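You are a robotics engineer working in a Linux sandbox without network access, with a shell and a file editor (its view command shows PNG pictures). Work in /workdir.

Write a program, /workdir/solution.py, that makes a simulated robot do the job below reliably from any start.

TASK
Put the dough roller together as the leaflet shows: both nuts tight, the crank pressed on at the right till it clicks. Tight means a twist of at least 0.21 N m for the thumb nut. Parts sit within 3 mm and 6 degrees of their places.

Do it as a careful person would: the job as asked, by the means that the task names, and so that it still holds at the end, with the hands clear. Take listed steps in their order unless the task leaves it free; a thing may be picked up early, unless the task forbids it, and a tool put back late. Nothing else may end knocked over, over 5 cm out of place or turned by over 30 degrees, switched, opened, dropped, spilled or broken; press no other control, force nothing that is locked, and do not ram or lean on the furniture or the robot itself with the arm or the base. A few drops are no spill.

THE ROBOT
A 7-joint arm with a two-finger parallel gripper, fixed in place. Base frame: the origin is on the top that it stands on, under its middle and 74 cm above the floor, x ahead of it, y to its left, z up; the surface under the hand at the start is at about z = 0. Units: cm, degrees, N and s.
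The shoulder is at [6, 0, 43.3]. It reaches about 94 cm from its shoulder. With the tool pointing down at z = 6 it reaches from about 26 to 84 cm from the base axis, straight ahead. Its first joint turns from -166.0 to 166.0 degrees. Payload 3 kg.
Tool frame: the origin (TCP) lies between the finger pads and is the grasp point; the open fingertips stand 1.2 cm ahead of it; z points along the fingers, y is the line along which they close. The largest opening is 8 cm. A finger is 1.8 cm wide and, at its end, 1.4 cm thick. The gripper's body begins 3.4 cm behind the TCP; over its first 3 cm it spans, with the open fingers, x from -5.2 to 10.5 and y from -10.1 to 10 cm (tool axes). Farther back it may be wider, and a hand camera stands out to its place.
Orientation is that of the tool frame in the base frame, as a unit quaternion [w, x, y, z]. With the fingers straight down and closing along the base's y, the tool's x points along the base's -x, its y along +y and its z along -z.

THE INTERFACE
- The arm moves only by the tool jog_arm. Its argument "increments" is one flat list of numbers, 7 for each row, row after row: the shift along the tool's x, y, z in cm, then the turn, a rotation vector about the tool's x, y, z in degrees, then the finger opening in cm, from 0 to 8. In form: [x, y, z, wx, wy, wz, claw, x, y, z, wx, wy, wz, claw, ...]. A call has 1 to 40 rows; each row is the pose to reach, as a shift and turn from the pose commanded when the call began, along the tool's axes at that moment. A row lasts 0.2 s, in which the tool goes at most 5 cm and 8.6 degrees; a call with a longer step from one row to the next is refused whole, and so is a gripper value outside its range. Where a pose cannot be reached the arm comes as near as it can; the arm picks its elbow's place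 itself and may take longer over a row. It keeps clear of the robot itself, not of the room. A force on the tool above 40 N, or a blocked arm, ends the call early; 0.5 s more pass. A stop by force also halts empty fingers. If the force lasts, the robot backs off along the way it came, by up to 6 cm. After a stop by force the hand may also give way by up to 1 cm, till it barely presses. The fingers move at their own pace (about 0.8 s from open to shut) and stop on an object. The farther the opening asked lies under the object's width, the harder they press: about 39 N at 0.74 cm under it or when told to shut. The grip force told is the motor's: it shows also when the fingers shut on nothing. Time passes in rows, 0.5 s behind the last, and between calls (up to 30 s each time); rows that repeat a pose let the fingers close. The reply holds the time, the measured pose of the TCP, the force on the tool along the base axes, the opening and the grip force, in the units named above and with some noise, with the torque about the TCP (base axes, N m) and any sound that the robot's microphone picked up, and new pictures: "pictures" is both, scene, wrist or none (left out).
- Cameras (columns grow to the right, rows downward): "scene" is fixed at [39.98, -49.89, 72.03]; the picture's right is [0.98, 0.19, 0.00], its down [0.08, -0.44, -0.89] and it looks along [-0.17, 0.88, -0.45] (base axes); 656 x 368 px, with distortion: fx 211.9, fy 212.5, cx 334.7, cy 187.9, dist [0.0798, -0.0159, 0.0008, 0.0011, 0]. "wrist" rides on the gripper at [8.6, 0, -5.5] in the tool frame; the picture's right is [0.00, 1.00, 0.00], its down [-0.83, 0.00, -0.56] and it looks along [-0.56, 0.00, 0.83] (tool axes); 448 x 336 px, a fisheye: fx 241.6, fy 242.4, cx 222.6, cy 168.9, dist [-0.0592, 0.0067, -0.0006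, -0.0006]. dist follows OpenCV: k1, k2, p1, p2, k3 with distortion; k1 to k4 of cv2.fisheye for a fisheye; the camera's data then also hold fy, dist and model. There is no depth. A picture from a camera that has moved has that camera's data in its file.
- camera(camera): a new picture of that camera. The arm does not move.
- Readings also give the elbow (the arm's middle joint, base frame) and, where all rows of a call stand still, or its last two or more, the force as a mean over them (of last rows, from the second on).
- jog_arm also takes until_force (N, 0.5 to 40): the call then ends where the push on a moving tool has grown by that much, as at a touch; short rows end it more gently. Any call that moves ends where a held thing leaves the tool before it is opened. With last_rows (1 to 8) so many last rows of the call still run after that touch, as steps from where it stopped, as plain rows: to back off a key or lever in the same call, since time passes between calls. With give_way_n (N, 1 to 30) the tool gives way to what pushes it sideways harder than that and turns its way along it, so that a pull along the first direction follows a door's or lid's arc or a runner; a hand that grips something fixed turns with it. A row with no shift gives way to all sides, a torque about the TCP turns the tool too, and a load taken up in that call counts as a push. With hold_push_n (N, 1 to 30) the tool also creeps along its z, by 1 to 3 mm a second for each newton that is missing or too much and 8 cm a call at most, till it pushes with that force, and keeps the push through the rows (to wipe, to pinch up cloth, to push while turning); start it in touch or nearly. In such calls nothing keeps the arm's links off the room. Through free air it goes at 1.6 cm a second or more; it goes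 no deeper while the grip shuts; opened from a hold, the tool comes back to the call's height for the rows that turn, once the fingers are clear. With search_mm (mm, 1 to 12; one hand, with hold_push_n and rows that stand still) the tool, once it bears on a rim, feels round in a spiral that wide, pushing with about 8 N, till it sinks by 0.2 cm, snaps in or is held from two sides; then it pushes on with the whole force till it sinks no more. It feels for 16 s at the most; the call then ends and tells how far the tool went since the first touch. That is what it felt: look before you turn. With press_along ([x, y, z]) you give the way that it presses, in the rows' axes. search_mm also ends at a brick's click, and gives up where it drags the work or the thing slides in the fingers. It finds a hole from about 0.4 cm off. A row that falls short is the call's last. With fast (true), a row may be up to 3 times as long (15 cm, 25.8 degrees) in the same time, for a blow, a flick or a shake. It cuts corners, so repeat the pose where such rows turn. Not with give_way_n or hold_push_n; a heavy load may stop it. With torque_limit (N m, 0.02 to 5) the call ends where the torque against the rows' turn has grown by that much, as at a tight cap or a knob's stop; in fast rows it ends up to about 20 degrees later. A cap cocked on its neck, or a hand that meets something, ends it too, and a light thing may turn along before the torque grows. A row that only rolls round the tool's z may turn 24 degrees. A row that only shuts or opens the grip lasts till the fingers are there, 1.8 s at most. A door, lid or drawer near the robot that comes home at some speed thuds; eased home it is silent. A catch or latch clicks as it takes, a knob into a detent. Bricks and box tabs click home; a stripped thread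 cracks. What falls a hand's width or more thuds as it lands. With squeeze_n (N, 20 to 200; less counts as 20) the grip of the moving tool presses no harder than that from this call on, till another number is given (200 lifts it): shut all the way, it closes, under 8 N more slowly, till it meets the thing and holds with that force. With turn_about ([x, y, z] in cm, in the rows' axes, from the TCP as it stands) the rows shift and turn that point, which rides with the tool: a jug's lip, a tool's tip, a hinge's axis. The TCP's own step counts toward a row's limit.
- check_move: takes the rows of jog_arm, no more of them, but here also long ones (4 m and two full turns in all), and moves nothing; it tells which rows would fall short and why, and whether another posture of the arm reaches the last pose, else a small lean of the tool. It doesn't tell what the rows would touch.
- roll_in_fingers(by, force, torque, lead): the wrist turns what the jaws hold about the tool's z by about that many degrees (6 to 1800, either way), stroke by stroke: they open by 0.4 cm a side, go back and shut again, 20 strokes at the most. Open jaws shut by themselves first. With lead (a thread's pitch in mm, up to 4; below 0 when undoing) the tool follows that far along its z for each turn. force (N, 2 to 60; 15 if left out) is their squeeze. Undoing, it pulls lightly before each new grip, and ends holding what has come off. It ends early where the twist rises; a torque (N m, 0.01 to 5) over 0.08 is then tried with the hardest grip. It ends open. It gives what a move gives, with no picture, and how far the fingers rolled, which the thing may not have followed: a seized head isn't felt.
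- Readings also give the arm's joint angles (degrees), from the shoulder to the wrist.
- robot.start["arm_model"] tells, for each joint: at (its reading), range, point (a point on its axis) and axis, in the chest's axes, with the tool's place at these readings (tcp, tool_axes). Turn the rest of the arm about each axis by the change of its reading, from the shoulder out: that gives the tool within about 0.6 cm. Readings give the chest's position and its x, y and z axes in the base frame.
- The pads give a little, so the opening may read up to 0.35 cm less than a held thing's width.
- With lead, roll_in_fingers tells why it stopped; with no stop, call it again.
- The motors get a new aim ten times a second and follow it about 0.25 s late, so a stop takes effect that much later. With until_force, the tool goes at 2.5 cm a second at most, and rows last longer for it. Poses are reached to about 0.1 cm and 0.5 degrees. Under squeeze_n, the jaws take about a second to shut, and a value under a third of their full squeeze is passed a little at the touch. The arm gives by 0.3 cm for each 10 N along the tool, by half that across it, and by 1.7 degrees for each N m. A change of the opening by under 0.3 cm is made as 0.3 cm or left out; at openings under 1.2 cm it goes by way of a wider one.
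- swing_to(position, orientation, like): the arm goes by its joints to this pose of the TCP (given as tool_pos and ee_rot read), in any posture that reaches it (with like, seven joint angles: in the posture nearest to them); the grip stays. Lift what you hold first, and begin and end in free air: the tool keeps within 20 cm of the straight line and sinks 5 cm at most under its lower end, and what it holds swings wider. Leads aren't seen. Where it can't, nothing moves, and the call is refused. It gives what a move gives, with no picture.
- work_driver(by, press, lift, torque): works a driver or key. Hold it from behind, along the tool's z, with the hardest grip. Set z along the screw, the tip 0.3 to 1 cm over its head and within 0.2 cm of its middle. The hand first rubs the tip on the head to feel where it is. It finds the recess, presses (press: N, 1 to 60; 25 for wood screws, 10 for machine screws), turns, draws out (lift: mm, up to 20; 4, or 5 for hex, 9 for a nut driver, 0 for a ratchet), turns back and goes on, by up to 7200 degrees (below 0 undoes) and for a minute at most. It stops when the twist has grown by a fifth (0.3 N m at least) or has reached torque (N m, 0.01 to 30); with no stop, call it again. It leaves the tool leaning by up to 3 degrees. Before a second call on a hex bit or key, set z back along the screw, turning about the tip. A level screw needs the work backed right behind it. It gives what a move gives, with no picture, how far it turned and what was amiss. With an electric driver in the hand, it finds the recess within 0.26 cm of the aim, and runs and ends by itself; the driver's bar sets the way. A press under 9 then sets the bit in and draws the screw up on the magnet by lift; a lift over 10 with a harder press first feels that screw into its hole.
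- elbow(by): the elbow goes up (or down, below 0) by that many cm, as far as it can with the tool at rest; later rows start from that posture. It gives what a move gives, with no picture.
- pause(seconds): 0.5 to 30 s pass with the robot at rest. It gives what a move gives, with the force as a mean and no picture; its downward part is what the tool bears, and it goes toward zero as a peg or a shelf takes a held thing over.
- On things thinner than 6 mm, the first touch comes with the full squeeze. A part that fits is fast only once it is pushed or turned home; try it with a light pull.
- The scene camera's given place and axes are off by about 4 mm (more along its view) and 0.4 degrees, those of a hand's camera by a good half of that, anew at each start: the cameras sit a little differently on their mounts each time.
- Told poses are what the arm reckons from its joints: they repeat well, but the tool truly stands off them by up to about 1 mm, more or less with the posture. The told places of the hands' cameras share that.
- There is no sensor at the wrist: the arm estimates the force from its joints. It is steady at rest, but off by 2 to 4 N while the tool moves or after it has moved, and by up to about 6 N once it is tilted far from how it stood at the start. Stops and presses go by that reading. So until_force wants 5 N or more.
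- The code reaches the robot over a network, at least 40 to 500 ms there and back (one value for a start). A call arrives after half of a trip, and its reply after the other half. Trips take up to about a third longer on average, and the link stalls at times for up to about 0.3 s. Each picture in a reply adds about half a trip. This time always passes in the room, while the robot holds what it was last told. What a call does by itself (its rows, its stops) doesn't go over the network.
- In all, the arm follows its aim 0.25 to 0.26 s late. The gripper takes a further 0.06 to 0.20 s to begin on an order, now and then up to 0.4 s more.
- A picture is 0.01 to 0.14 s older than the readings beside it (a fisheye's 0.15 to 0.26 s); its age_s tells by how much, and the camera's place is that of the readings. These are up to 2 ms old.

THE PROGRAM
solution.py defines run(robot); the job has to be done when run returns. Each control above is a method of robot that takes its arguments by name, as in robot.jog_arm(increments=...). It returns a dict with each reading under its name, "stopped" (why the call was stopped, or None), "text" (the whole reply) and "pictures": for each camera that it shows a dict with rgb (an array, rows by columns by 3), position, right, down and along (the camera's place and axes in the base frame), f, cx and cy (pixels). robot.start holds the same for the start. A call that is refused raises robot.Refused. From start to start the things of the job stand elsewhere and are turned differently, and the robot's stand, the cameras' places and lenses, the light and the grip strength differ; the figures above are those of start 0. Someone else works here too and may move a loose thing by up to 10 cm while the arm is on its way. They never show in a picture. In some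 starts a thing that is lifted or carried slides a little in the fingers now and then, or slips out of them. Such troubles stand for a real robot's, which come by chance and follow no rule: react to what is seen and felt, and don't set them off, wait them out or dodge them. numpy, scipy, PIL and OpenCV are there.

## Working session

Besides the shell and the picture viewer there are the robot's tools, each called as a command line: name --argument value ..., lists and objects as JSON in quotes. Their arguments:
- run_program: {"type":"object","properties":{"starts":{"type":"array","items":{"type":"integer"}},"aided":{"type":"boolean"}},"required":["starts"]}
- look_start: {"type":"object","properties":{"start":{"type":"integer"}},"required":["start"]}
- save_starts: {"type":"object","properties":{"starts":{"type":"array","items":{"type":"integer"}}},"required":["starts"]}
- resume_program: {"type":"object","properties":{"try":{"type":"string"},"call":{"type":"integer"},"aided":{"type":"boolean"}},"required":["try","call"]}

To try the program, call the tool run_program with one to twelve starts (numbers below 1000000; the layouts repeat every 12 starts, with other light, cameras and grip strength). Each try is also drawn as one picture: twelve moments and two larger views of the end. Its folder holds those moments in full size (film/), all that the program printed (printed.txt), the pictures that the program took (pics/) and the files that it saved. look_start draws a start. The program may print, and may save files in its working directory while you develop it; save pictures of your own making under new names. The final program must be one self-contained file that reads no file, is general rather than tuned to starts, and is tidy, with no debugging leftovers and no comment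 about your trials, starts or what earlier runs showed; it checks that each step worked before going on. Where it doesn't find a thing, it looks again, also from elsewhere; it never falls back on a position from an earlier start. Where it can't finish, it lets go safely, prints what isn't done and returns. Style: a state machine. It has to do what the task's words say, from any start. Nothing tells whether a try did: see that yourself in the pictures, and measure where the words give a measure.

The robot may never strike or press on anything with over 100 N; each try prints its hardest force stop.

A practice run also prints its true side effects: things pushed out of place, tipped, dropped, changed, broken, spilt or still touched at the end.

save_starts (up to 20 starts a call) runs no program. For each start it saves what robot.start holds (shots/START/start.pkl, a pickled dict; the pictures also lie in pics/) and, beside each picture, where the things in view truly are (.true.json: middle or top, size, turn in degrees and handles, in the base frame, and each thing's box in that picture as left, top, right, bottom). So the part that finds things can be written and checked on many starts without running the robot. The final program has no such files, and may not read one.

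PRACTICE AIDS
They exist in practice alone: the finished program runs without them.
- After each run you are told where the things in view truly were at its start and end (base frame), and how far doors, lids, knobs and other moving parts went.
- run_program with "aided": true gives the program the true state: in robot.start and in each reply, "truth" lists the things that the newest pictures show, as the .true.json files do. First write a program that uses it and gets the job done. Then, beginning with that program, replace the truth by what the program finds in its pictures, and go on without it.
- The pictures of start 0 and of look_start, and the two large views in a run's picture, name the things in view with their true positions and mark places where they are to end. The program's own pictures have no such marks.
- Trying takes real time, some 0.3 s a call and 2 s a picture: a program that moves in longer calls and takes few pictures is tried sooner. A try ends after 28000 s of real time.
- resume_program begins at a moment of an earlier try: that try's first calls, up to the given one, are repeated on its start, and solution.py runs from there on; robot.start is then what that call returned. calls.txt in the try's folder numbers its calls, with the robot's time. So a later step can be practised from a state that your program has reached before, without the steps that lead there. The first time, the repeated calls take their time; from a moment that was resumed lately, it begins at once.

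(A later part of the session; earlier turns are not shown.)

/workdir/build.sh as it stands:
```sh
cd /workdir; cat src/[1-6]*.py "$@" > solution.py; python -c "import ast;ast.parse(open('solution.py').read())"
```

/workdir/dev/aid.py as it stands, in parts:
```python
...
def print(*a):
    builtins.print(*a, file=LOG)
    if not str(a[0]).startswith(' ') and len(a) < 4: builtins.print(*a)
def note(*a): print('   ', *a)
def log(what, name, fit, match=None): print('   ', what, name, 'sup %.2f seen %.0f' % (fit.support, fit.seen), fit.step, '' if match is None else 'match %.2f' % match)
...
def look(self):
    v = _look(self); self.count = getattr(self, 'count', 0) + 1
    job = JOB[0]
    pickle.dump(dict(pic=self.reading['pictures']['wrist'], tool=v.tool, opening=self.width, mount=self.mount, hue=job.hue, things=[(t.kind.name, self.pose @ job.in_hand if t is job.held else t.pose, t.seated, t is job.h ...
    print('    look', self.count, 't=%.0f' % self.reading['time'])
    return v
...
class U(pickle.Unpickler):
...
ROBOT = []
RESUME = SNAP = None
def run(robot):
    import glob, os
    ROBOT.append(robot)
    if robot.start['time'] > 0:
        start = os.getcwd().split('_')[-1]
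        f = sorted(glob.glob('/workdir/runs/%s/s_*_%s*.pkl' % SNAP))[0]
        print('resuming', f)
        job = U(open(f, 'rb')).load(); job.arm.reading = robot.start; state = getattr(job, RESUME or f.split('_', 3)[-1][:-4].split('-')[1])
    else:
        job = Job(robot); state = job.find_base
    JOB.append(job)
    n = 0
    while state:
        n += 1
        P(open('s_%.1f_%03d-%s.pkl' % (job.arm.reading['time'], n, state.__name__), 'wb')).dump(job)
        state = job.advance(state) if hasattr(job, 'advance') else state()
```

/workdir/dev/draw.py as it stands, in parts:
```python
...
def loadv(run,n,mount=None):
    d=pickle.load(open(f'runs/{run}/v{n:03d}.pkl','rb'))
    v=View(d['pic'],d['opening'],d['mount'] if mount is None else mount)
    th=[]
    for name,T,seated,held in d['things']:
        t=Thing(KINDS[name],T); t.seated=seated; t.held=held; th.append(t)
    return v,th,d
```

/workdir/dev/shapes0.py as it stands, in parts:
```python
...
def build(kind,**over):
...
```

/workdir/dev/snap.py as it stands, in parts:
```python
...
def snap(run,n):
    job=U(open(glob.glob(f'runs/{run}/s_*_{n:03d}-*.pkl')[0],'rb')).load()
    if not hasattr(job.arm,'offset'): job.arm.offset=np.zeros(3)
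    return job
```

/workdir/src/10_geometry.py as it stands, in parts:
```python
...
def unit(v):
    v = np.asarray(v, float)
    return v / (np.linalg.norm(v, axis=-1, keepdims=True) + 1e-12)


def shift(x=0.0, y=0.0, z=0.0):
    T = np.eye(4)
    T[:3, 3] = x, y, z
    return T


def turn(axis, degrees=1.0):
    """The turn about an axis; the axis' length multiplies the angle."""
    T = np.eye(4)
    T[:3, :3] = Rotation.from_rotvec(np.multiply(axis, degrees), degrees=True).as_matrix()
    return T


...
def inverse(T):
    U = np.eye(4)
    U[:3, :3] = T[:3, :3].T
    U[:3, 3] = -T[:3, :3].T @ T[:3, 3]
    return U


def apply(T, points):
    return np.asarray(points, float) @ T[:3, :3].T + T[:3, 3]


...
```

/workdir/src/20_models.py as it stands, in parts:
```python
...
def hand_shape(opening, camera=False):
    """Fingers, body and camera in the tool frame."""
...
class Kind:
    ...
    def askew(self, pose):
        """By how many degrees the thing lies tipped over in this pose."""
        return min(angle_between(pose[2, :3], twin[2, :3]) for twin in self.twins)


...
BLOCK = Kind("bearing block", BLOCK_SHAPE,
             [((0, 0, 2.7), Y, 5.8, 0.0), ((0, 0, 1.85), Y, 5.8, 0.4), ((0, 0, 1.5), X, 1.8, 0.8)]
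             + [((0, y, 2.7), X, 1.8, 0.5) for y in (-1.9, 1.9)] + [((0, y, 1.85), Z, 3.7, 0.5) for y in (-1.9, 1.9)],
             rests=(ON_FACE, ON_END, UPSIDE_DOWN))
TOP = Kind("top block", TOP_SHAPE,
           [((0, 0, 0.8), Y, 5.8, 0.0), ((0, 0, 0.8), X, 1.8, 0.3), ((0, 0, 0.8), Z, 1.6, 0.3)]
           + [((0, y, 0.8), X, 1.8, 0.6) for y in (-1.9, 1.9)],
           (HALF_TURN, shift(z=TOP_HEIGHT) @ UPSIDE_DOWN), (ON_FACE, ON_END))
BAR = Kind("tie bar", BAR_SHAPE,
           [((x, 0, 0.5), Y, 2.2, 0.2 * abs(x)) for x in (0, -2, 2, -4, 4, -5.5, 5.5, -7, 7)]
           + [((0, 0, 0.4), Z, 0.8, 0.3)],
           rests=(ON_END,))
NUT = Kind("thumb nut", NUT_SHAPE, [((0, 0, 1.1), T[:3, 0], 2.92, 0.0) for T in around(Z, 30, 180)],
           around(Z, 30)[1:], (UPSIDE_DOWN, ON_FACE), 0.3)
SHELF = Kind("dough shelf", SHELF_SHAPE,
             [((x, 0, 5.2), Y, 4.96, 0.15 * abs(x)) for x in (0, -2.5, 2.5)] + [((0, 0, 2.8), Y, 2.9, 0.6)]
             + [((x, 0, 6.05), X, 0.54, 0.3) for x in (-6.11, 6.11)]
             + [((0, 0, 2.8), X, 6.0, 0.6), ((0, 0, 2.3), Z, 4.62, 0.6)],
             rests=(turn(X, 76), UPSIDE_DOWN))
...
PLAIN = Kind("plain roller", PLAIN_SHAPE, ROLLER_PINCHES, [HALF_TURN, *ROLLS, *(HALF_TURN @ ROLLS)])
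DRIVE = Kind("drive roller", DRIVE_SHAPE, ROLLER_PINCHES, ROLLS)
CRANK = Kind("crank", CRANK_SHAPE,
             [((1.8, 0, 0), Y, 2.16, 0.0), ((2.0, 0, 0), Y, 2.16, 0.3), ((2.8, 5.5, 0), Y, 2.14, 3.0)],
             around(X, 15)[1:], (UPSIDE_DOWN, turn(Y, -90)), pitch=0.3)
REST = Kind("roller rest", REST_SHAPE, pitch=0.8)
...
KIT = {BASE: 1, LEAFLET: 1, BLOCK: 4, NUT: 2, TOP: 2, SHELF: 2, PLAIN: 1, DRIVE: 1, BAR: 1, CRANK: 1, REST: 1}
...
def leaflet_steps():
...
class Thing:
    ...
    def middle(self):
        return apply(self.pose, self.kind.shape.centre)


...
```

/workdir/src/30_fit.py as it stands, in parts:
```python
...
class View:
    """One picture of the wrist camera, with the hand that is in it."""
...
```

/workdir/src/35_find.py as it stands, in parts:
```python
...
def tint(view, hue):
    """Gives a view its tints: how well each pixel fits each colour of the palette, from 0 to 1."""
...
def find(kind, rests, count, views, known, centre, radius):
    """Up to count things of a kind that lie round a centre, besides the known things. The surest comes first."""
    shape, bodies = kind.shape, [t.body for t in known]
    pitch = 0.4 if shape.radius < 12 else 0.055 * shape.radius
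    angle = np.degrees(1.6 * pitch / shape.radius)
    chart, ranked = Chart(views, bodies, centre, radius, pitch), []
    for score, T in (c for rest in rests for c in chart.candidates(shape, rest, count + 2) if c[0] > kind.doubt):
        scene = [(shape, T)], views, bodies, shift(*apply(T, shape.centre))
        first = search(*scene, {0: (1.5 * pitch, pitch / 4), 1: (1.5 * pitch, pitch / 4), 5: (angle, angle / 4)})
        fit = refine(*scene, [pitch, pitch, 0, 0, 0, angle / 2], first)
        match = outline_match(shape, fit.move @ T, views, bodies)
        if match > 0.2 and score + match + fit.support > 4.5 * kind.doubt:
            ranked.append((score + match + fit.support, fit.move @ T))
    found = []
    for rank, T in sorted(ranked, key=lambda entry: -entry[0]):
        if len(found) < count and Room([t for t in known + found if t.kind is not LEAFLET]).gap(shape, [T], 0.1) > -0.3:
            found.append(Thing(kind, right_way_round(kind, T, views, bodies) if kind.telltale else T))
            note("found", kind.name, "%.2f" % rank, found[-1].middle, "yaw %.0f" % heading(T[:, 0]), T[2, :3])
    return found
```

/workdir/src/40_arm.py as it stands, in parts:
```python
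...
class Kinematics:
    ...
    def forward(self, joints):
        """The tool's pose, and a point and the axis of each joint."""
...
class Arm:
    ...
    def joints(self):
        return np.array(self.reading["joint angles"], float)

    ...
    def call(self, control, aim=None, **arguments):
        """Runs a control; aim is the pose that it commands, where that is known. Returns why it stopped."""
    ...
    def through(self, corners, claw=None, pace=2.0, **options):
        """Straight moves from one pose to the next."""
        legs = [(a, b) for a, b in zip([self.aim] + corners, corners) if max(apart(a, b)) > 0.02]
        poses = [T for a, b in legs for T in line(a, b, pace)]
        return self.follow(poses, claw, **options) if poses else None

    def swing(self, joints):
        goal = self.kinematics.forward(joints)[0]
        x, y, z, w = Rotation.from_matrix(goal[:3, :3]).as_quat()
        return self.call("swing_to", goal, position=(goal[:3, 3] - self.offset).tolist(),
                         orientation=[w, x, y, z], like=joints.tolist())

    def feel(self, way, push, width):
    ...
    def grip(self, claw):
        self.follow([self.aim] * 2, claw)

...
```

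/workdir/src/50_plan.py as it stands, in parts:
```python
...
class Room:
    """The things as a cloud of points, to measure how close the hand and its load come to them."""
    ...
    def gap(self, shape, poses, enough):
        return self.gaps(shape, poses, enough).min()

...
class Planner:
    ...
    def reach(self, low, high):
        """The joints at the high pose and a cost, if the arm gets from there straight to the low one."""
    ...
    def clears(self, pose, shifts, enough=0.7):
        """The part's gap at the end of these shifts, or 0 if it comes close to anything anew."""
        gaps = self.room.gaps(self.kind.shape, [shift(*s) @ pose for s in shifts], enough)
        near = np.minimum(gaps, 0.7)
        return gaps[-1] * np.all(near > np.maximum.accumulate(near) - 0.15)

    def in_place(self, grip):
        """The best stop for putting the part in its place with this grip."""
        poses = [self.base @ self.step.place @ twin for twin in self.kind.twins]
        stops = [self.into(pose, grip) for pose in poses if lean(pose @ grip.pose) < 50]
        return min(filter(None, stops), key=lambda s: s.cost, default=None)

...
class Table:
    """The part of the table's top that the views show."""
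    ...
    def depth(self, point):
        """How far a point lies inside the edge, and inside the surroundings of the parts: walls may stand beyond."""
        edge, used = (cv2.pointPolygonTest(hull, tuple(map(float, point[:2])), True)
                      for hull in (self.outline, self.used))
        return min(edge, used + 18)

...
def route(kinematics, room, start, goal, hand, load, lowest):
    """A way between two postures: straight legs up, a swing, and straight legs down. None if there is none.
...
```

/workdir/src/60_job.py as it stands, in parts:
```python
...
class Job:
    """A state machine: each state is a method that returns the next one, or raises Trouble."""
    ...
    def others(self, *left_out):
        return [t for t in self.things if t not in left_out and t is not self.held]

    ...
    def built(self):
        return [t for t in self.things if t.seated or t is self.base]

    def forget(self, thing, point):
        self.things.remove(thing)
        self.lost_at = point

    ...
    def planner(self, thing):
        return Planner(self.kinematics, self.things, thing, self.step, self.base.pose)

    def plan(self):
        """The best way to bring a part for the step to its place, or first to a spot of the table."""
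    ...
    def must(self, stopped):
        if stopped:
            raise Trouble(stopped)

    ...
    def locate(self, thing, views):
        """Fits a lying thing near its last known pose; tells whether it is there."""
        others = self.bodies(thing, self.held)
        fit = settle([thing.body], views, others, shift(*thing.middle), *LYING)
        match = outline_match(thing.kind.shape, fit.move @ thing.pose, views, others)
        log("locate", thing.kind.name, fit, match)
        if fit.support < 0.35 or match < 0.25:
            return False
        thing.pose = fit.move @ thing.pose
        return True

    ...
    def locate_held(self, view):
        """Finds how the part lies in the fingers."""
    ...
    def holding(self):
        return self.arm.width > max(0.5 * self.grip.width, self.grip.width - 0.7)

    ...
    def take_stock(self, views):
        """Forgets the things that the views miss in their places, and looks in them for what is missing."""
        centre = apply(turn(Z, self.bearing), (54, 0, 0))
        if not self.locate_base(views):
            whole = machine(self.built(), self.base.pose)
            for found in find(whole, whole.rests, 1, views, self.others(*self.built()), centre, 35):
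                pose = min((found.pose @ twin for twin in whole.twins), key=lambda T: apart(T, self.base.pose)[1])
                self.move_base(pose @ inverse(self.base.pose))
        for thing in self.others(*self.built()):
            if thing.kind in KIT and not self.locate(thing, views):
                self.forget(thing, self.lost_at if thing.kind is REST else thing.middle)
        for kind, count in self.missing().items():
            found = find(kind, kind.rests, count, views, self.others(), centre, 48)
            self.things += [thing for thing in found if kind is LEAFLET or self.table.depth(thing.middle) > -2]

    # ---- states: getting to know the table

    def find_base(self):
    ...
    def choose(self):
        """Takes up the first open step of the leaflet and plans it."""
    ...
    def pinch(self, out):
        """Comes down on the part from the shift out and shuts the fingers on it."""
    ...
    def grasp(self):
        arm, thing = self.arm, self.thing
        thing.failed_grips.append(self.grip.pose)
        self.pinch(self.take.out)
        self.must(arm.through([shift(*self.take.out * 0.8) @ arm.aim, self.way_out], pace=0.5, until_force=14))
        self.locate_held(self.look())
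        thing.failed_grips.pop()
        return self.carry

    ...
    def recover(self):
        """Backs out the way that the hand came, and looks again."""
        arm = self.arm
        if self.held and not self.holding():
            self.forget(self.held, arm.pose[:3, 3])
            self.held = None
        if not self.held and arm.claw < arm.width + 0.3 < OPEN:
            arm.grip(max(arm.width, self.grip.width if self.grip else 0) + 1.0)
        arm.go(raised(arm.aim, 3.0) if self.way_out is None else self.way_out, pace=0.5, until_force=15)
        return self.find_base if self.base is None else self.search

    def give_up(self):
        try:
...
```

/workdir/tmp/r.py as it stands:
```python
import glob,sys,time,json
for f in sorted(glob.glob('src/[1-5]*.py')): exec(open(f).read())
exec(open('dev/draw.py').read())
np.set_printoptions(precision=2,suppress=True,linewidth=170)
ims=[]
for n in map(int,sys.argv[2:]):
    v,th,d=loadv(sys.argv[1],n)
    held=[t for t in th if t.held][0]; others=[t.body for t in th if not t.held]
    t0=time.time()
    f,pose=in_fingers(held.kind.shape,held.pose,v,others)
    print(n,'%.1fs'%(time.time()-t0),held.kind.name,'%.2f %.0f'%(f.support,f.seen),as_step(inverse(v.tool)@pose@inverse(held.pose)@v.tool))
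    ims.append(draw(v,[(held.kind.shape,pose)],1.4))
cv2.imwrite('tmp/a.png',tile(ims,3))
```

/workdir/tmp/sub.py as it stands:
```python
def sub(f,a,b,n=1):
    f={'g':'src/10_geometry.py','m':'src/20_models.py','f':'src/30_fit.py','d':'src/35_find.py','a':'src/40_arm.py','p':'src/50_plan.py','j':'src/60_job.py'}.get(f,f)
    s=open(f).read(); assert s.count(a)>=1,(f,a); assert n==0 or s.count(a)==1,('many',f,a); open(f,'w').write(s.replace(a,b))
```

```bash
cd /workdir && cat > tmp/e.py <<'EOF'
exec(open('tmp/sub.py').read())
sub('d','''        if match > 0.2 and score + match + fit.support > 4.5 * kind.doubt:
            ranked.append((score + match + fit.support, fit.move @ T))
''','''        rank = score + match + fit.support
        if match > 0.2 and (rank > 1.3 or not kind.pinches):
            ranked.append((rank, fit.move @ T))
''')
EOF
python tmp/e.py; cat > tmp/mc.py <<'EOF'
# Monte Carlo of the planner on fallen parts
exec(open('dev/snap.py').read())
import random
def load(s,n):
    job=snap(f'032_start{s}',n); j3=snap(f'032_start{s}',3)
    vs=[tint(loadv(f'032_start{s}',k,job.arm.mount)[0],job.hue) for k in range(2,6)]
    job.table=Table(vs,j3.things,j3.base.middle)
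    new=leaflet_steps()
    for a,b in zip(new,job.steps): a.done,a.part=b.done,b.part
    job.steps=new; job.jams=0
    return job
def trial(seed,verbose=False,kinds=None):
    rng=np.random.default_rng(seed)
    while 1:
        s=int(rng.choice([13,15,17,21,22,23,16,14,19]))
        fs=sorted(glob.glob(f'runs/032_start{s}/s_*-choose.pkl')); n=int(fs[rng.integers(len(fs))].split('_')[-1][:3])
        job=snap(f'032_start{s}',n)
        st=next((x for x in job.steps if not x.done),None)
        if st is None or st.part or job.troubles or (kinds and st.kind.name not in kinds): continue
        break
    job=load(s,n); job.step=st=next(x for x in job.steps if not x.done)
    c=[t for t in job.things if t.kind is st.kind and not t.seated]
    t=c[rng.integers(len(c))]
    for o in c:
        if o is not t: o.seated=True
    W={BLOCK:[2,6,1,1],TOP:[4,4,0.3],NUT:[4,4,1],SHELF:[3,5,1],BAR:[1,0.03],CRANK:[3,3,1],PLAIN:[0,1,0],DRIVE:[0,1]}[t.kind][:len(t.kind.rests)]
    room=Room(job.others(t))
    for k in range(500):
        r=rng.choice(len(W),p=np.array(W)/sum(W))
        rest=t.kind.rests[r]; rest=shift(*apply(rest,t.kind.shape.centre)*(-1,-1,0))@rest
        T=shift(*(t.middle[:2]+rng.normal(0,3+k/30,2)))@turn(Z,rng.uniform(0,360))@rest
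        if room.gap(t.kind.shape,[T],0.2)>0.05 and job.table.depth(T[:3,3])>2: break
    t.pose=T; hops=[]; t0=time.time(); r0=np.hypot(*(t.middle-job.kinematics.shoulder)[:2])
    if verbose: return job,t
    for hop in range(7):
        p=job.plan()
        if p is None: hops.append('NONE'); break
        q=job.arm.joints
        r1=route(job.kinematics,Room(job.others()),q,p.take.joints,hand_shape(max(p.take.claw,3),True),None,16)
        r2=p.leave is None or route(job.kinematics,Room(job.others(t)),p.take.joints,p.leave.joints,hand_shape(p.grip.width,True),(t.kind.shape,inverse(p.grip.pose)),10)
        hops.append(('fin' if p.lands is None else 'stg%.0f'%t.kind.askew(p.lands) if p.leave else 'drag')+('' if r1 else '!in')+('' if r2 else '!out'))
        if p.lands is None: break
        t.pose=p.lands
    print(seed,s,n,t.kind.name,'rest',r,'askew %.0f r%.0f'%(t.kind.askew(T),r0),' '.join(hops),'t%.0f'%(time.time()-t0),flush=True)
if __name__=='__main__':
    for seed in range(int(sys.argv[1]),int(sys.argv[2])): trial(seed,kinds=sys.argv[3:])
EOF
(timeout 500 python tmp/mc.py 0 30 > tmp/o1 2>&1 & timeout 500 python tmp/mc.py 30 60 > tmp/o2 2>&1; wait); cat tmp/o1 tmp/o2 | sort -k4,5 -s
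```

```text
1 22 69 bearing block rest 3 askew 180 r73 stg90 stg0 fin t7
5 16 3 bearing block rest 1 askew 90 r65 stg90 stg0 fin t5
6 22 69 bearing block rest 1 askew 90 r65 fin t0
7 19 57 bearing block rest 2 askew 90 r29 fin t0
9 21 3 bearing block rest 1 askew 90 r28 stg90 stg0 fin t11
11 15 12 bearing block rest 1 askew 90 r33 stg90 stg0 fin t9
17 16 3 bearing block rest 2 askew 90 r69 stg0 fin t3
20 17 53 bearing block rest 1 askew 90 r32 stg90 fin t3
22 16 51 bearing block rest 0 askew 0 r64 fin t2
25 22 12 bearing block rest 1 askew 90 r32 stg90 fin t5
29 23 61 bearing block rest 1 askew 90 r32 stg90 stg0 fin t7
30 13 12 bearing block rest 0 askew 0 r35 fin t1
31 22 3 bearing block rest 1 askew 90 r21 stg90 stg0 fin t4
32 14 48 bearing block rest 1 askew 90 r79 stg90 fin t3
36 21 12 bearing block rest 2 askew 90 r65 stg0 fin t3
38 17 53 bearing block rest 1 askew 90 r25 stg0 fin t2
45 19 48 bearing block rest 1 askew 90 r72 stg90 fin t4
46 22 3 bearing block rest 1 askew 90 r69 stg90 stg0 fin t9
50 16 3 bearing block rest 3 askew 180 r72 stg90 stg0 fin t8
52 19 57 bearing block rest 1 askew 90 r27 fin t0
55 23 52 bearing block rest 1 askew 90 r29 stg90 fin t3
59 14 57 bearing block rest 2 askew 90 r72 stg0 fin t4
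3 14 144 crank rest 0 askew 0 r80 fin t2
34 13 126 crank rest 2 askew 90 r86 NONE t6
44 16 152 crank rest 0 askew 0 r77 fin t2
4 14 39 dough shelf rest 1 askew 76 r69 fin t0
8 16 42 dough shelf rest 2 askew 180 r60 stg76 fin t2
12 23 30 dough shelf rest 1 askew 76 r36 fin t0
19 23 43 dough shelf rest 2 askew 180 r66 stg76 fin t1
24 21 30 dough shelf rest 1 askew 76 r34 stg0 fin t2
26 14 30 dough shelf rest 0 askew 0 r42 fin t1
35 13 30 dough shelf rest 2 askew 180 r62 stg76 fin t1
39 19 39 dough shelf rest 1 askew 76 r42 stg76 fin t2
48 15 35 dough shelf rest 1 askew 76 r47 fin t0
49 13 30 dough shelf rest 1 askew 76 r62 fin t0
58 22 30 dough shelf rest 0 askew 0 r44 fin t1
0 14 66 drive roller rest 1 askew 0 r32 fin t0
16 22 78 drive roller rest 1 askew 0 r35 stg0 fin t2
2 13 21 plain roller rest 1 askew 0 r33 fin t1
33 14 21 plain roller rest 1 askew 0 r21 stg0 fin t3
54 17 21 plain roller rest 1 askew 0 r10 NONE t4
10 16 130 thumb nut rest 1 askew 180 r78 stg90 stg0 fin t6
13 19 117 thumb nut rest 1 askew 180 r77 stg180 stg90 stg0 fin t29
14 15 109 thumb nut rest 1 askew 180 r73 stg90 stg0 fin t9
28 23 108 thumb nut rest 1 askew 180 r75 stg90 stg0 fin t10
41 23 119 thumb nut rest 1 askew 180 r83 stg90 fin t6
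51 21 115 thumb nut rest 0 askew 0 r86 NONE t14
53 16 141 thumb nut rest 1 askew 180 r86 NONE t10
21 17 103 tie bar rest 0 askew 0 r69 fin t0
42 13 95 tie bar rest 0 askew 0 r83 drag NONE t8
15 19 85 top block rest 1 askew 90 r68 stg0 fin t1
18 15 91 top block rest 0 askew 0 r65 fin t1
23 13 86 top block rest 1 askew 90 r77 stg90 stg0 fin t6
27 13 86 top block rest 0 askew 0 r81 drag fin t1
37 15 82 top block rest 0 askew 0 r66 fin t1
40 23 90 top block rest 1 askew 90 r73 stg0 fin t1
43 22 87 top block rest 0 askew 0 r67 fin t0
47 13 86 top block rest 0 askew 0 r76 fin t1
56 21 86 top block rest 0 askew 0 r79 fin t1
57 13 77 top block rest 0 askew 0 r75 fin t0
```

```bash
cd /workdir && cat > tmp/e.py <<'EOF'
exec(open('tmp/sub.py').read())
sub('p','''    def in_place(self, grip):''','''    def lift(self, grip, out, inward):
        """The corners of the way up with the part. Where there is room, it also goes by the shift inward."""
        tool = self.thing.pose @ grip.pose
        shifts = np.linspace(0.15 * out, out + inward, 8)
        way = [shift(*s) @ tool for s in shifts]
        if (self.clears(self.thing.pose, shifts) > 0.6 and self.reach(way[0], way[-1])[0] is not None
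                and self.room.gap(hand_shape(grip.width, True), way, 0.6) >= 0.6):
            return [way[0], way[-1]]
        return [shift(*out) @ tool]

    def in_place(self, grip):''')
sub('j','''        thing.failed_grips.append(self.grip.pose)
        self.pinch(self.take.out)
        self.must(arm.through([shift(*self.take.out * 0.8) @ arm.aim, self.way_out], pace=0.5, until_force=14))
''','''        at_risk = self.table.depth(thing.middle) < 10 or np.hypot(*thing.middle[:2]) > 75
        inward = 5 * at_risk * unit((self.base.middle - thing.middle) * (1, 1, 0))
        corners = self.planner(thing).lift(self.grip, self.take.out, inward)
        thing.failed_grips.append(self.grip.pose)
        self.pinch(self.take.out)
        self.way_out = corners[-1]
        self.must(arm.through(corners, pace=0.5, until_force=14))
''')
sub('j','''pace=0.5, until_force=15)
''','''pace=0.5, until_force=15)
        if self.held and self.holding():
            self.locate_held(self.look())
''')
t=open('dev/aid.py').read()
t=t.replace("job.arm.reading = robot.start; state","job.arm.reading = robot.start; PATCH(job); state").replace("RESUME = SNAP = None","RESUME = SNAP = None\ndef PATCH(job): pass")
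open('dev/aid.py','w').write(t)
open('dev/old.py','w').write('''
def PATCH(job):
    import glob
    d = '/workdir/runs/%s/' % SNAP[0]
    j3 = U(open(glob.glob(d + 's_*_003-*.pkl')[0], 'rb')).load()
    vs = []
    for k in range(2, 6):
        p = pickle.load(open(d + 'v%03d.pkl' % k, 'rb')); vs.append(tint(View(p['pic'], p['opening'], job.arm.mount), job.hue))
    job.table = Table(vs, j3.things, j3.base.middle)
    new = leaflet_steps()
    for a, b in zip(new, job.steps):
        a.done, a.part = b.done, b.part
        if job.step is b: job.step = a
    job.steps = new; job.jams = job.troubles = 0; job.lands = None; job.arm.count = 0
''')
open('dev/stop.py','w').write('''
_finish = Job.finish_step
LEFT = [NSTEPS]
def finish_step(self):
    nxt = _finish(self); LEFT[0] -= 1
    return nxt if LEFT[0] else None
Job.finish_step = finish_step
''')
open('res.sh','w').write('''# res.sh RUN SNAP NSTEPS [extra files]: build for a resume, print the call number
cd /workdir; echo "SNAP=('$1','$2'); NSTEPS=$3" > tmp/r.py; r=$1; n=$2; shift; shift; shift
sh build.sh dev/aid.py tmp/r.py dev/stop.py "$@"
f=$(ls runs/$r/s_*_$n-*.pkl); t=$(basename $f | cut -d_ -f2); echo $f; grep -m2 -E "(^| |=)$t" runs/$r/calls.txt | cut -c1-100
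''')
EOF
python tmp/e.py; head -3 runs/032_start12/calls.txt | cut -c1-200; ls runs/032_start12/ | grep "s_.*_0[67]" | sort -t_ -k3 | tr '\n' ' '; sh res.sh 032_start12 070 2 dev/old.py
```

```text
1 1.4 s jog_arm
2 3.3 s swing_to
3 4.1 s jog_arm
s_376.6_060-search.pkl s_392.6_061-choose.pkl s_392.6_062-approach.pkl s_404.5_063-grasp.pkl s_414.9_064-carry.pkl s_421.8_065-align.pkl s_423.6_066-insert.pkl s_432.4_067-withdraw.pkl s_435.8_068-verify.pkl s_436.6_069-finish_step.pkl s_436.6_070-choose.pkl s_436.6_071-recover.pkl s_462.8_072-search.pkl s_477.5_073-choose.pkl s_477.5_074-recover.pkl s_500.4_075-search.pkl s_513.4_076-choose.pkl s_513.4_077-recover.pkl s_538.7_078-search.pkl s_551.8_079-choose.pkl runs/032_start12/s_436.6_070-choose.pkl
197 436.6 s jog_arm
```

resume_program --try "032_start12" --call 197

```text
start 12: the program ran to its end; ended at 578 s after 76 calls; force stops 0; side effects: none; picture: runs/033_start12/film.png
truly, at the start (base frame, cm): roller base middle [47.9, 14.9, 6.5], turned -3.0 degrees; bearing block middle [27.1, 5.9, 1.9], turned 10.0 degrees; bearing block middle [19.7, -0.2, 1.9], turned 22.0 degrees; bearing block middle [60.8, 7.8, 1.9], turned 12.0 degrees; bearing block middle [67.8, 9.7, 1.9], turned -18.0 degrees; plain roller middle [22.0, 17.3, 2.3], turned 72.0 degrees; drive roller middle [25.5, 24.8, 2.3], turned -108.0 degrees; dough shelf middle [40.0, -6.1, 3.1], turned 0.0 degrees; top block middle [62.3, 16.7, 0.8], turned -10.0 degrees; dough shelf middle [55.9, -2.5, 3.1], turned -13.0 degrees; top block middle [69.0, 17.3, 0.8], turned -22.0 degrees; tie bar middle [72.3, 25.9, 0.4], turned 18.0 degrees; thumb nut middle [83.2, 11.9, 0.8], turned -1.0 degrees; thumb nut middle [76.5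, 12.7, 0.8], turned 16.0 degrees; roller crank middle [73.0, -4.5, 1.1], turned 115.0 degrees; roller leaflet middle [43.2, 43.5, 13.3], turned 4.0 degrees
truly, at the end (base frame, cm): roller base middle [47.9, 14.9, 6.5], turned -3.0 degrees; bearing block middle [39.8, 15.4, 6.9], turned 177.0 degrees; bearing block middle [56.0, 14.6, 6.9], turned -3.0 degrees; bearing block middle [39.8, 15.4, 3.2], turned -3.0 degrees; bearing block middle [56.0, 14.6, 3.2], turned 177.0 degrees; plain roller middle [48.0, 15.0, 4.4], turned 87.0 degrees; drive roller middle [49.1, 15.0, 8.1], turned -93.0 degrees; dough shelf middle [48.2, 19.7, 4.5], turned 177.0 degrees; top block middle [62.3, 16.7, 0.8], turned -10.0 degrees; dough shelf middle [47.7, 10.3, 4.5], turned -3.0 degrees; top block middle [69.0, 17.3, 0.8], turned -22.0 degrees; tie bar middle [72.3, 25.9, 0.4], turned 18.0 degrees; thumb nut middle [83.2, 11.9, 0.8], turned -1.0 degrees; thumb nut middle [76.5, 12.7, 0.8], turned 16.0 degrees; roller crank middle [73.0, -4.5, 1.1], turned 115.0 degrees; roller rest middle [23.3, 21.3, 0.8], turned -18.0 degrees
resuming /workdir/runs/032_start12/s_436.6_070-choose.pkl
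Trouble in 'grasp': the fingers did not shut on the bearing block as they should
Trouble in 'carry': swing_to was refused: it found no way there; nothing moved
```

```bash
cd /workdir && cut -c1-170 runs/033_start12/log.txt | head -70; sed 's/ T \[[^]]*\]//' runs/033_start12/moves.txt | head -40 | cut -c1-150; cat runs/033_start12/printed.txt | head
```

```text
resuming /workdir/runs/032_start12/s_436.6_070-choose.pkl
left upper bearing block STG askew 90>90 to [57. -1.] r33 w 3.7 [-0.55  1.9   1.85] lean 0 cam+0 short 0.0 cost 0.8 1.6 0.0
    look 1 t=450
    locate bearing block sup 0.89 seen 180 [ 0.06  0.1   0.    0.   -0.   -0.25] match 0.55
    width 0.0 3.7 28.6
Trouble in 'grasp': the fingers did not shut on the bearing block as they should
    look 2 t=467
    look 3 t=471
    look 4 t=474
    look 5 t=477
    base  sup 0.67 seen 1013 [-0.16 -0.04  0.13 -0.    0.   -0.05] 
    locate leaflet sup 0.33 seen 343 [ 0.01 -0.02  0.   -0.   -0.    0.02] match 0.72
    locate thumb nut sup 0.93 seen 37 [-0.02 -0.03  0.    0.    0.   -0.  ] match 0.92
    locate thumb nut sup 0.92 seen 41 [-0.01 -0.04  0.    0.    0.   -0.  ] match 0.92
    locate top block sup 0.88 seen 104 [-0.01 -0.02  0.   -0.   -0.    0.02] match 0.82
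    locate top block sup 0.88 seen 105 [-0.01 -0.02  0.   -0.   -0.    0.05] match 0.82
    locate drive roller sup 0.46 seen 171 [-0.    0.    0.    0.    0.    0.16] match 0.58
    locate tie bar sup 0.64 seen 196 [ 0.01 -0.04  0.   -0.    0.   -0.03] match 0.91
    locate crank sup 0.57 seen 205 [-0.03 -0.    0.    0.   -0.   -0.09] match 0.61
    locate roller rest sup 0.52 seen 196 [-0.02  0.    0.    0.    0.    0.16] match 0.42
    locate bearing block sup 0.01 seen 145 [-0.    0.02  0.    0.   -0.    0.04] match -0.01
    found leaflet 1.59 [43.59 43.53 12.86] yaw 4 [0.   0.81 0.59]
    found bearing block 2.58 [24.27  7.34  0.9 ] yaw -171 [-1. -0. -0.]
left upper bearing block fin r25 w 5.8 [-0.83 -0.    2.7 ] lean 47 cam+1 short 2.74 cost 1.2 0.0 2.5
    look 6 t=488
    locate bearing block sup 0.91 seen 155 [ 0.15 -0.05  0.   -0.    0.   -0.06] match 0.57
    width 5.76 5.8 36.9
    look 7 t=498
    held bearing block sup 0.87 seen 179 [ 0.03  0.02 -0.05 -0.23  0.06 -0.06] match 0.85
    moved [ 0.03  0.02 -0.05 -0.23  0.06 -0.06]
Trouble in 'carry': swing_to was refused: it found no way there; nothing moved
    look 8 t=504
    held bearing block sup 0.88 seen 179 [-0.    0.    0.   -0.03  0.03  0.01] match 0.85
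    moved [-0.    0.    0.   -0.03  0.03  0.01]
    look 9 t=507
    look 10 t=510
    look 11 t=514
    look 12 t=517
    base  sup 0.69 seen 932 [ 0.01  0.03  0.15 -0.   -0.01 -0.02] 
    locate thumb nut sup 0.94 seen 18 [ 0.04 -0.01  0.    0.    0.   -0.  ] match 0.88
    locate thumb nut sup 0.94 seen 19 [ 0.02  0.   -0.    0.    0.   -0.  ] match 0.88
    locate top block sup 0.85 seen 76 [ 0.01  0.01  0.   -0.   -0.   -0.06] match 0.80
    locate top block sup 0.86 seen 76 [ 0.01  0.01  0.   -0.   -0.   -0.07] match 0.79
    locate drive roller sup 0.46 seen 171 [-0.01 -0.    0.    0.    0.   -0.13] match 0.58
    locate tie bar sup 0.62 seen 148 [-0.03  0.09  0.   -0.    0.    0.79] match 0.92
    locate crank sup 0.55 seen 212 [ 0.01  0.01 -0.    0.   -0.    0.3 ] match 0.63
    locate roller rest sup 0.51 seen 198 [ 0.01  0.01  0.    0.    0.   -0.04] match 0.41
    locate leaflet sup 0.32 seen 296 [ 0.01  0.04  0.   -0.   -0.    0.11] match 0.67
    found leaflet 1.59 [43.6  43.57 12.86] yaw 4 [0.   0.81 0.59]
    look 13 t=527
    held bearing block sup 0.83 seen 179 [-0.01  0.    0.   -0.03  0.07 -0.02] match 0.80
    moved [-0.01  0.    0.   -0.03  0.07 -0.02]
    base  sup 0.63 seen 154 [ 0.12  0.01  0.02  0.    0.   -0.01] 
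    insert False [0.01 0.01 2.75] [-0.6 -0.6 -0.5]
    look 14 t=538
    verify bearing block sup 0.91 seen 112 [ 0.01 -0.02  0.03  0.12  0.14  0.11] match 0.73
drive roller fin r36 w 3.5 [0.  0.  0.3] lean 12 cam+1 short 0.0 cost 0.2 0.8 0.0
    look 15 t=550
    locate drive roller sup 0.60 seen 210 [ 0.12 -0.03  0.   -0.   -0.    0.23] match 0.43
    width 3.46 3.5 36.5
    look 16 t=560
    held drive roller sup 0.51 seen 143 [ 0.04  0.02 -0.1   0.05  0.3  -0.17] match 0.49
    moved [ 0.04  0.02 -0.1   0.05  0.3  -0.17]
    look 17 t=569
    held drive roller sup 0.64 seen 124 [ 0.04  0.01  0.11 -0.06  0.17  0.19] match 0.59
    moved [ 0.04  0.01  0.11 -0.06  0.17  0.19]
    base  sup 0.69 seen 223 [-0.07  0.07  0.08  0.01  0.01 -0.06] 
    insert True [0.04 0.04 0.2 ] [ 1.   0.8 -1.9]
    look 18 t=578
    verify drive roller sup 0.77 seen 194 [ 0.05  0.06  0.12 -0.    0.   -0.03] match 0.72
198 t=440.7 jog_arm {} [56.12 14.56 16.85] F [ 1.1 -0.1  0.1] w 6.36 0.1  
199 t=443.7 swing_to {} [36.64  9.95 16.04] F [ 0.2  0.7 -0.4] w 6.36 0.1  
200 t=444.9 jog_arm {} [36.64  9.95 16.04] F [ 0.1  0.7 -0.3] w 5.47 0.0  
201 t=449.1 jog_arm {'until_force': 10} [32.86  8.94  8.48] F [-0.2  0.2 -0.2] w 5.47 0.0  
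202 t=449.9 jog_arm {'pictures': 'wrist'} [32.87  8.94  8.5 ] F [-0.3  0.2 -0.3] w 5.47 0.1  
203 t=454.1 jog_arm {'until_force': 8} [32.92  9.06  1.51] F [0.5 0.5 0.7] w 5.47 0.1  
204 t=455.7 jog_arm {} [32.91  9.06  1.51] F [0.5 0.4 0.5] w 0.0 28.6  
205 t=457.3 jog_arm {} [32.9   9.06  1.5 ] F [0.4 0.4 0.7] w 4.75 0.0  
206 t=460.9 jog_arm {'until_force': 15} [32.82  8.94  8.53] F [ 0.6  1.2 -0.2] w 4.75 0.1  
207 t=462.7 jog_arm {} [36.5  10.04 16.13] F [-0.1  1.7 -1.2] w 4.75 0.0  
208 t=465.2 swing_to {} [43.93  0.44 32.06] F [ 0.8 -0.2 -0.2] w 4.75 0.0  
209 t=466.6 jog_arm {} [43.93  0.45 32.06] F [ 0.6 -0.3 -0.1] w 7.99 0.1  
210 t=467.4 jog_arm {'pictures': 'wrist'} [43.93  0.44 32.06] F [ 0.6 -0.3 -0.3] w 7.99 0.1  
211 t=468.2 jog_arm {} [43.84  0.54 32.08] F [0.1 0.4 1.1] w 7.99 0.0  
212 t=469.9 swing_to {} [63.73  5.1  30.04] F [0.1 0.4 0.5] w 7.99 0.1  
213 t=470.7 jog_arm {'pictures': 'wrist'} [63.71  5.08 30.05] F [0.  0.5 0.4] w 7.99 0.0  
214 t=471.6 jog_arm {} [63.59  5.04 30.15] F [-0.1  0.   0.4] w 7.99 0.1  
215 t=473.0 swing_to {} [57.19 28.63 30.04] F [ 0.2  0.6 -0.6] w 7.99 0.0  
216 t=473.8 jog_arm {'pictures': 'wrist'} [57.2  28.6  30.04] F [ 0.1  0.7 -0.5] w 7.99 0.1  
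217 t=474.7 jog_arm {} [57.11 28.69 30.19] F [-0.1  0.2  0.5] w 7.99 0.0  
218 t=476.2 swing_to {} [37.84 22.34 32.1 ] F [0.7 0.3 0.3] w 7.99 0.0  
219 t=477.0 jog_arm {'pictures': 'wrist'} [37.86 22.35 32.09] F [0.8 0.5 0.5] w 7.99 0.0  
220 t=481.3 jog_arm {} [37.79 22.41 32.17] F [1.8 0.2 0. ] w 7.99 0.0  
221 t=483.1 swing_to {} [24.83  6.79 16.11] F [ 0.1 -0.2  0.2] w 7.99 0.1  
222 t=484.1 jog_arm {} [24.83  6.8  16.1 ] F [ 0.7  0.4 -0.1] w 7.61 0.1  
223 t=487.7 jog_arm {'until_force': 10} [24.82  6.82  8.76] F [0.2 0.  0.3] w 7.61 0.1  
224 t=488.4 jog_arm {'pictures': 'wrist'} [24.81  6.82  8.77] F [0.3 0.4 0.5] w 7.61 0.0  
225 t=492.7 jog_arm {'until_force': 8} [24.99  6.76  1.79] F [ 0.2 -0.6  0.5] w 7.61 0.1  
226 t=494.1 jog_arm {} [24.99  6.76  1.79] F [ 0.2 -0.7  0.6] w 5.76 36.9  
227 t=497.7 jog_arm {'until_force': 14} [24.96  6.76  8.79] F [ 0.8  0.1 -0.5] w 5.76 36.5  
228 t=498.5 jog_arm {'pictures': 'wrist'} [24.96  6.76  8.78] F [ 0.8  0.1 -0.4] w 5.76 37.0  
229 t=500.7 jog_arm {} [24.92  6.78 19.1 ] F [ 0.1  0.3 -0.6] w 5.76 37.1  
230 t=502.8 jog_arm {'until_force': 15} [24.86  6.79 22.05] F [ 0.9 -1.1 -0.4] w 5.76 37.3  
231 t=503.6 jog_arm {'pictures': 'wrist'} [24.87  6.79 22.04] F [ 0.8 -1.1 -0.6] w 5.76 37.2  
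232 t=504.6 jog_arm {} [24.74  6.78 22.05] F [ 0.7 -0.8 -0.7] w 5.76 36.7  
233 t=506.3 swing_to {} [43.95  0.45 32.08] F [ 0.6  0.7 -1.2] w 5.76 37.6  
234 t=507.1 jog_arm {'pictures': 'wrist'} [43.92  0.47 32.07] F [ 0.4  0.7 -1.1] w 5.76 37.2  
235 t=508.0 jog_arm {} [43.79  0.46 32.18] F [ 0.2  0.  -0.8] w 5.76 36.9  
236 t=509.5 swing_to {} [63.74  5.07 30.06] F [0.  0.2 0.2] w 5.76 37.0  
237 t=510.3 jog_arm {'pictures': 'wrist'} [63.71  5.06 30.09] F [-0.3  0.1  0.2] w 5.76 37.2  
resuming /workdir/runs/032_start12/s_436.6_070-choose.pkl
Trouble in 'grasp': the fingers did not shut on the bearing block as they should
Trouble in 'carry': swing_to was refused: it found no way there; nothing moved
```

```bash
cd /workdir && cat > tmp/e.py <<'EOF'
exec(open('tmp/sub.py').read())
sub('a','''    def swing(self, joints):
        goal = self.kinematics.forward(joints)[0]
        x, y, z, w = Rotation.from_matrix(goal[:3, :3]).as_quat()
        return self.call("swing_to", goal, position=(goal[:3, 3] - self.offset).tolist(),
                         orientation=[w, x, y, z], like=joints.tolist())
''','''    def swing(self, joints, splits=2):
        """Goes by the joints to a posture, in halves where the whole way is refused."""
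        goal = self.kinematics.forward(joints)[0]
        x, y, z, w = Rotation.from_matrix(goal[:3, :3]).as_quat()
        try:
            return self.call("swing_to", goal, position=(goal[:3, 3] - self.offset).tolist(),
                             orientation=[w, x, y, z], like=joints.tolist())
        except Trouble:
            if not splits:
                raise
            note("split swing", self.joints, joints)
            return self.swing((self.joints + joints) / 2, splits - 1) or self.swing(joints, splits - 1)
''')
sub('j','if fit.support < 0.35 or match < 0.25:','if match < 0.25 or fit.support + match < 0.7:')
sub('j','''        for thing in self.others(*self.built()):
            if thing.kind in KIT and not self.locate(thing, views):
                self.forget(thing, self.lost_at if thing.kind is REST else thing.middle)
''','''        for thing in self.others(*self.built()):
            if thing.kind not in KIT or self.locate(thing, views):
                continue
            if thing.kind.pinches:
                self.forget(thing, thing.middle)
                continue
            for found in find(thing.kind, thing.kind.rests, 1, views, self.others(thing), centre, 48):
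                thing.pose = found.pose
''')
EOF
python tmp/e.py; ls runs/032_start20/ | grep "s_.*_0[34]" | sort -t_ -k3 | tail -12 | tr '\n' ' ';  sh res.sh 032_start20 041 2 dev/old.py
```

```text
s_317.1_038-carry.pkl s_329.7_039-align.pkl s_333.1_040-insert.pkl s_338.0_041-withdraw.pkl s_341.1_042-verify.pkl s_342.3_043-finish_step.pkl s_342.3_044-choose.pkl s_342.3_045-approach.pkl s_352.1_046-grasp.pkl s_363.5_047-recover.pkl s_366.6_048-search.pkl s_391.0_049-choose.pkl runs/032_start20/s_338.0_041-withdraw.pkl
126 338.0 s jog_arm
```

```bash
cd /workdir && sh res.sh 032_start20 048 1 dev/old.py
```

```text
runs/032_start20/s_366.6_048-search.pkl
139 366.6 s jog_arm
```

resume_program --try "032_start20" --call 139

```text
start 20: the program ran to its end; ended at 445 s after 32 calls; force stops 0; side effects: none; picture: runs/034_start20/film.png
truly, at the start (base frame, cm): roller base middle [40.9, -36.3, 6.5], turned -41.0 degrees; bearing block middle [29.3, -24.7, 1.9], turned -16.0 degrees; bearing block middle [16.3, -26.7, 1.9], turned -57.0 degrees; bearing block middle [49.2, -53.2, 1.9], turned -42.0 degrees; bearing block middle [45.1, -64.1, 1.9], turned -47.0 degrees; plain roller middle [22.5, -10.9, 2.3], turned 18.0 degrees; drive roller middle [30.6, -9.3, 2.3], turned -162.0 degrees; dough shelf middle [19.9, -42.8, 3.1], turned -44.0 degrees; top block middle [56.9, -31.6, 0.8], turned -31.0 degrees; dough shelf middle [37.7, -55.0, 3.1], turned -26.0 degrees; top block middle [56.7, -40.9, 0.8], turned -74.0 degrees; tie bar middle [72.7, -44.2, 0.4], turned -42.0 degrees; thumb nut middle [62.3, -62.3, 0.8], turned -36.0 degrees; thumb nut middle [56.8, -53.1, 0.8], turned -7.0 degrees; roller crank middle [49.2, -70.3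, 1.1], turned 42.0 degrees
truly, at the end (base frame, cm): roller base middle [40.9, -36.3, 6.5], turned -41.0 degrees; bearing block middle [29.3, -24.7, 1.9], turned -16.0 degrees; bearing block middle [47.1, -41.6, 3.3], turned -41.0 degrees; bearing block middle [49.2, -53.2, 1.9], turned -42.0 degrees; bearing block middle [34.8, -31.0, 3.3], turned -42.0 degrees; plain roller middle [41.0, -36.3, 4.4], turned 49.0 degrees; drive roller middle [30.6, -9.3, 2.3], turned -162.0 degrees; dough shelf middle [37.7, -39.9, 4.5], turned -40.0 degrees; top block middle [56.9, -31.6, 0.8], turned -31.0 degrees; dough shelf middle [44.0, -32.8, 4.5], turned 139.0 degrees; top block middle [56.7, -40.9, 0.8], turned -74.0 degrees; tie bar middle [72.7, -44.2, 0.4], turned -42.0 degrees; thumb nut middle [62.3, -62.3, 0.8], turned -36.0 degrees; thumb nut middle [56.8, -53.1, 0.8], turned -7.0 degrees; roller crank middle [49.2, -70.3, 1.1], turned 42.0 degrees; roller rest middle [26.4, -9.6, 0.8], turned -72.0 degrees
resuming /workdir/runs/032_start20/s_366.6_048-search.pkl
```

```bash
cd /workdir && cat > lg.sh <<'EOF'
# lg.sh RUN: short log
grep -v "^    look\|^    moved\|^    width" /workdir/runs/$1/log.txt | awk '/^    locate/{ if (++n>1) next} !/^    locate/{n=0} {print}' | sed 's/stopped in row [0-9]*: //; s/  */ /g' | cut -c1-${2:-125}
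EOF
sh lg.sh 034_start20
```

```text
resuming /workdir/runs/032_start20/s_366.6_048-search.pkl
 base sup 0.78 seen 1440 [ 0.08 0.18 0. 0.02 -0.01 0.09] 
 locate leaflet sup 0.54 seen 327 [-0.01 -0.04 0. -0. 0. 0.06] match 0.76
 found dough shelf 2.15 [ 31.13 -45.45 2.15] yaw 160 [-0. 0.97 0.24]
front shelf fin r55 w 0.54 [6.11 0.62 6.63] lean 29 cam+1 short 0.0 cost 1.8 0.0 0.0
 locate dough shelf sup 0.54 seen 213 [-0. -0.01 0. 0. -0. 0.53] match 0.48
 held dough shelf sup 0.70 seen 186 [ 0.17 0.01 -0.5 0.03 0.42 0.52] match 0.62
 held dough shelf sup 0.63 seen 104 [-0.24 -0.04 -0.11 0.35 -0.95 -0.06] match 0.59
 base sup 0.70 seen 504 [-0.12 -0.27 0.02 -0.01 0.01 -0.17] 
 insert False [ 0.06 0.01 -0.14] [ 0. -1.4 4.9]
 verify dough shelf sup 0.80 seen 72 [-0.03 -0.01 -0.01 -0.5 0.47 -0.11] match 0.58
```

```bash
cd /workdir && ls runs/032_start16/ | grep "s_.*_\(09\|10\)" | sort -t_ -k3 | tr '\n' ' '; ls runs/032_start19/ | grep "s_.*_\(09\|10\|11\)" | sort -t_ -k3 | tr '\n' ' '; sh res.sh 032_start16 099 1 dev/old.py
```

```text
s_525.7_090-carry.pkl s_535.9_091-align.pkl s_537.9_092-insert.pkl s_544.7_093-withdraw.pkl s_547.7_094-verify.pkl s_548.6_095-finish_step.pkl s_548.6_096-choose.pkl s_548.6_097-approach.pkl s_558.2_098-grasp.pkl s_564.3_099-recover.pkl s_569.5_100-search.pkl s_587.9_101-choose.pkl s_587.9_102-approach.pkl s_613.0_103-grasp.pkl s_616.8_104-recover.pkl s_619.5_105-search.pkl s_637.6_106-choose.pkl s_637.6_107-approach.pkl s_663.5_108-grasp.pkl s_667.5_109-recover.pkl s_513.0_090-insert.pkl s_524.5_091-withdraw.pkl s_527.4_092-verify.pkl s_528.3_093-finish_step.pkl s_528.3_094-choose.pkl s_528.3_095-approach.pkl s_540.9_096-grasp.pkl s_551.7_097-carry.pkl s_559.3_098-align.pkl s_561.3_099-insert.pkl s_572.4_100-withdraw.pkl s_575.2_101-verify.pkl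 s_576.1_102-finish_step.pkl s_576.1_103-choose.pkl s_576.1_104-approach.pkl s_589.7_105-grasp.pkl s_594.3_106-recover.pkl s_598.8_107-search.pkl s_617.9_108-choose.pkl s_617.9_109-approach.pkl s_632.7_110-grasp.pkl s_643.0_111-carry.pkl s_652.6_112-align.pkl s_655.1_113-insert.pkl s_665.9_114-withdraw.pkl s_668.4_115-verify.pkl s_669.2_116-finish_step.pkl s_669.2_117-choose.pkl s_669.2_118-approach.pkl s_679.3_119-grasp.pkl runs/032_start16/s_564.3_099-recover.pkl
247 564.3 s jog_arm
```

resume_program --try "032_start16" --call 247

```text
start 16: the program ran to its end; ended at 665 s after 44 calls; force stops 0; side effects: none; picture: runs/035_start16/film.png
truly, at the start (base frame, cm): roller base middle [42.6, -35.9, 6.5], turned -60.0 degrees; bearing block middle [30.3, -27.2, 1.9], turned -63.0 degrees; bearing block middle [17.1, -32.1, 1.9], turned -33.0 degrees; bearing block middle [44.3, -57.5, 1.9], turned -26.0 degrees; bearing block middle [49.0, -50.5, 1.9], turned -62.0 degrees; plain roller middle [26.2, -11.0, 2.3], turned 52.0 degrees; drive roller middle [32.0, -5.1, 2.3], turned -128.0 degrees; dough shelf middle [22.9, -44.5, 3.1], turned -45.0 degrees; top block middle [59.4, -45.4, 0.8], turned -74.0 degrees; dough shelf middle [34.8, -53.2, 3.1], turned -47.0 degrees; top block middle [61.9, -56.4, 0.8], turned -49.0 degrees; tie bar middle [63.6, -35.4, 0.4], turned -43.0 degrees; thumb nut middle [57.3, -64.6, 0.8], turned -39.0 degrees; thumb nut middle [66.9, -47.8, 0.8], turned -41.0 degrees; roller crank middle [48.3, -67.4, 1.1], turned 48.0 degrees
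truly, at the end (base frame, cm): roller base middle [42.6, -35.9, 6.5], turned -60.0 degrees; bearing block middle [46.7, -43.0, 3.2], turned -60.0 degrees; bearing block middle [46.8, -42.9, 6.9], turned 120.0 degrees; plain roller middle [42.7, -36.0, 4.4], turned 30.0 degrees; drive roller middle [43.2, -36.9, 8.1], turned 31.0 degrees; dough shelf middle [46.7, -33.6, 4.5], turned -60.0 degrees; top block middle [46.8, -43.0, 9.6], turned 120.0 degrees; dough shelf middle [38.6, -38.3, 4.5], turned 120.0 degrees; top block middle [38.6, -28.9, 9.6], turned 120.0 degrees; tie bar middle [44.3, -35.0, 10.8], turned -60.0 degrees; thumb nut middle [57.3, -64.6, 0.8], turned -39.0 degrees; thumb nut middle [66.9, -47.8, 0.8], turned -41.0 degrees; roller crank middle [48.3, -67.4, 1.1], turned 48.0 degrees; roller leaflet middle [61.4, -10.0, 13.3], turned -43.0 degrees; roller rest middle [28.8, -7.7, 0.8], turned -38.0 degrees
resuming /workdir/runs/032_start16/s_564.3_099-recover.pkl
```

```bash
cd /workdir && sh lg.sh 035_start16; grep hold_push runs/035_start16/moves.txt | cut -c1-220;  sh res.sh 032_start19 111 1 dev/old.py
```

```text
resuming /workdir/runs/032_start16/s_564.3_099-recover.pkl
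 base sup 0.72 seen 1216 [ 0.04 -0.04 0.02 -0.01 0.01 -0.1 ] 
 locate leaflet sup 0.57 seen 322 [ 0.02 0.02 0. -0. 0. 0.12] match 0.68
 found tie bar 2.45 [ 63.3 -28.45 0.4 ] yaw -31 [-0. 0. 1.]
tie bar DRAG [ 0. -6.] r69 w 0.0 [-0. 0. 2.] lean 0 cam+0 short None cost 0.0 0.0 0.0
 locate tie bar sup 0.51 seen 187 [-0.07 -0.13 0. -0. 0. -0.15] match 0.45
tie bar fin r72 w 2.2 [-2. -0. 1.61] lean 12 cam+1 short 0.0 cost 1.2 0.7 0.1
 locate tie bar sup 0.87 seen 189 [ 0.01 -0.05 0. 0. 0. -0.1 ] match 0.73
 held tie bar sup 0.87 seen 115 [ 0.04 0.02 0.07 0.08 -0.21 -0.23] match 0.83
 held tie bar sup 0.85 seen 67 [ 0.02 0.01 0.02 -0.03 -0.16 0.08] match 0.73
 base sup 0.68 seen 129 [ 0.1 -0.08 -0.01 0. 0.01 0.09] 
 insert True [ 0.04 -0.01 -0.08] [-1. 0. 1.9]
 wiggled [ 0.07 -0.05 -0.11] [-0.6 1.6 7.8] None
 verify tie bar sup 0.87 seen 117 [ 0.01 0.03 -0.06 -0.02 0.91 -0.53] match 0.82
269 t=616.6 jog_arm {'hold_push_n': 8, 'press_along': [-0.0010881545179415478, 0.001678238309839997, 0.9999979997159595]} [ 63.44 -34.4    2.01] F [0.  4.  7.9] T [-0.13  0.15 -0.06] w 0.0 33.0  
287 t=659.9 jog_arm {'hold_push_n': 10, 'press_along': [-0.2121615268427844, -0.0015404467295515728, 0.9772333976853286]} [ 43.28 -33.3   12.02] F [-0.6  1.6  7.8] T [-0.34  0.09 -0.2 ] w 2.1 42.9  
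runs/032_start19/s_643.0_111-carry.pkl
294 643.0 s jog_arm
```

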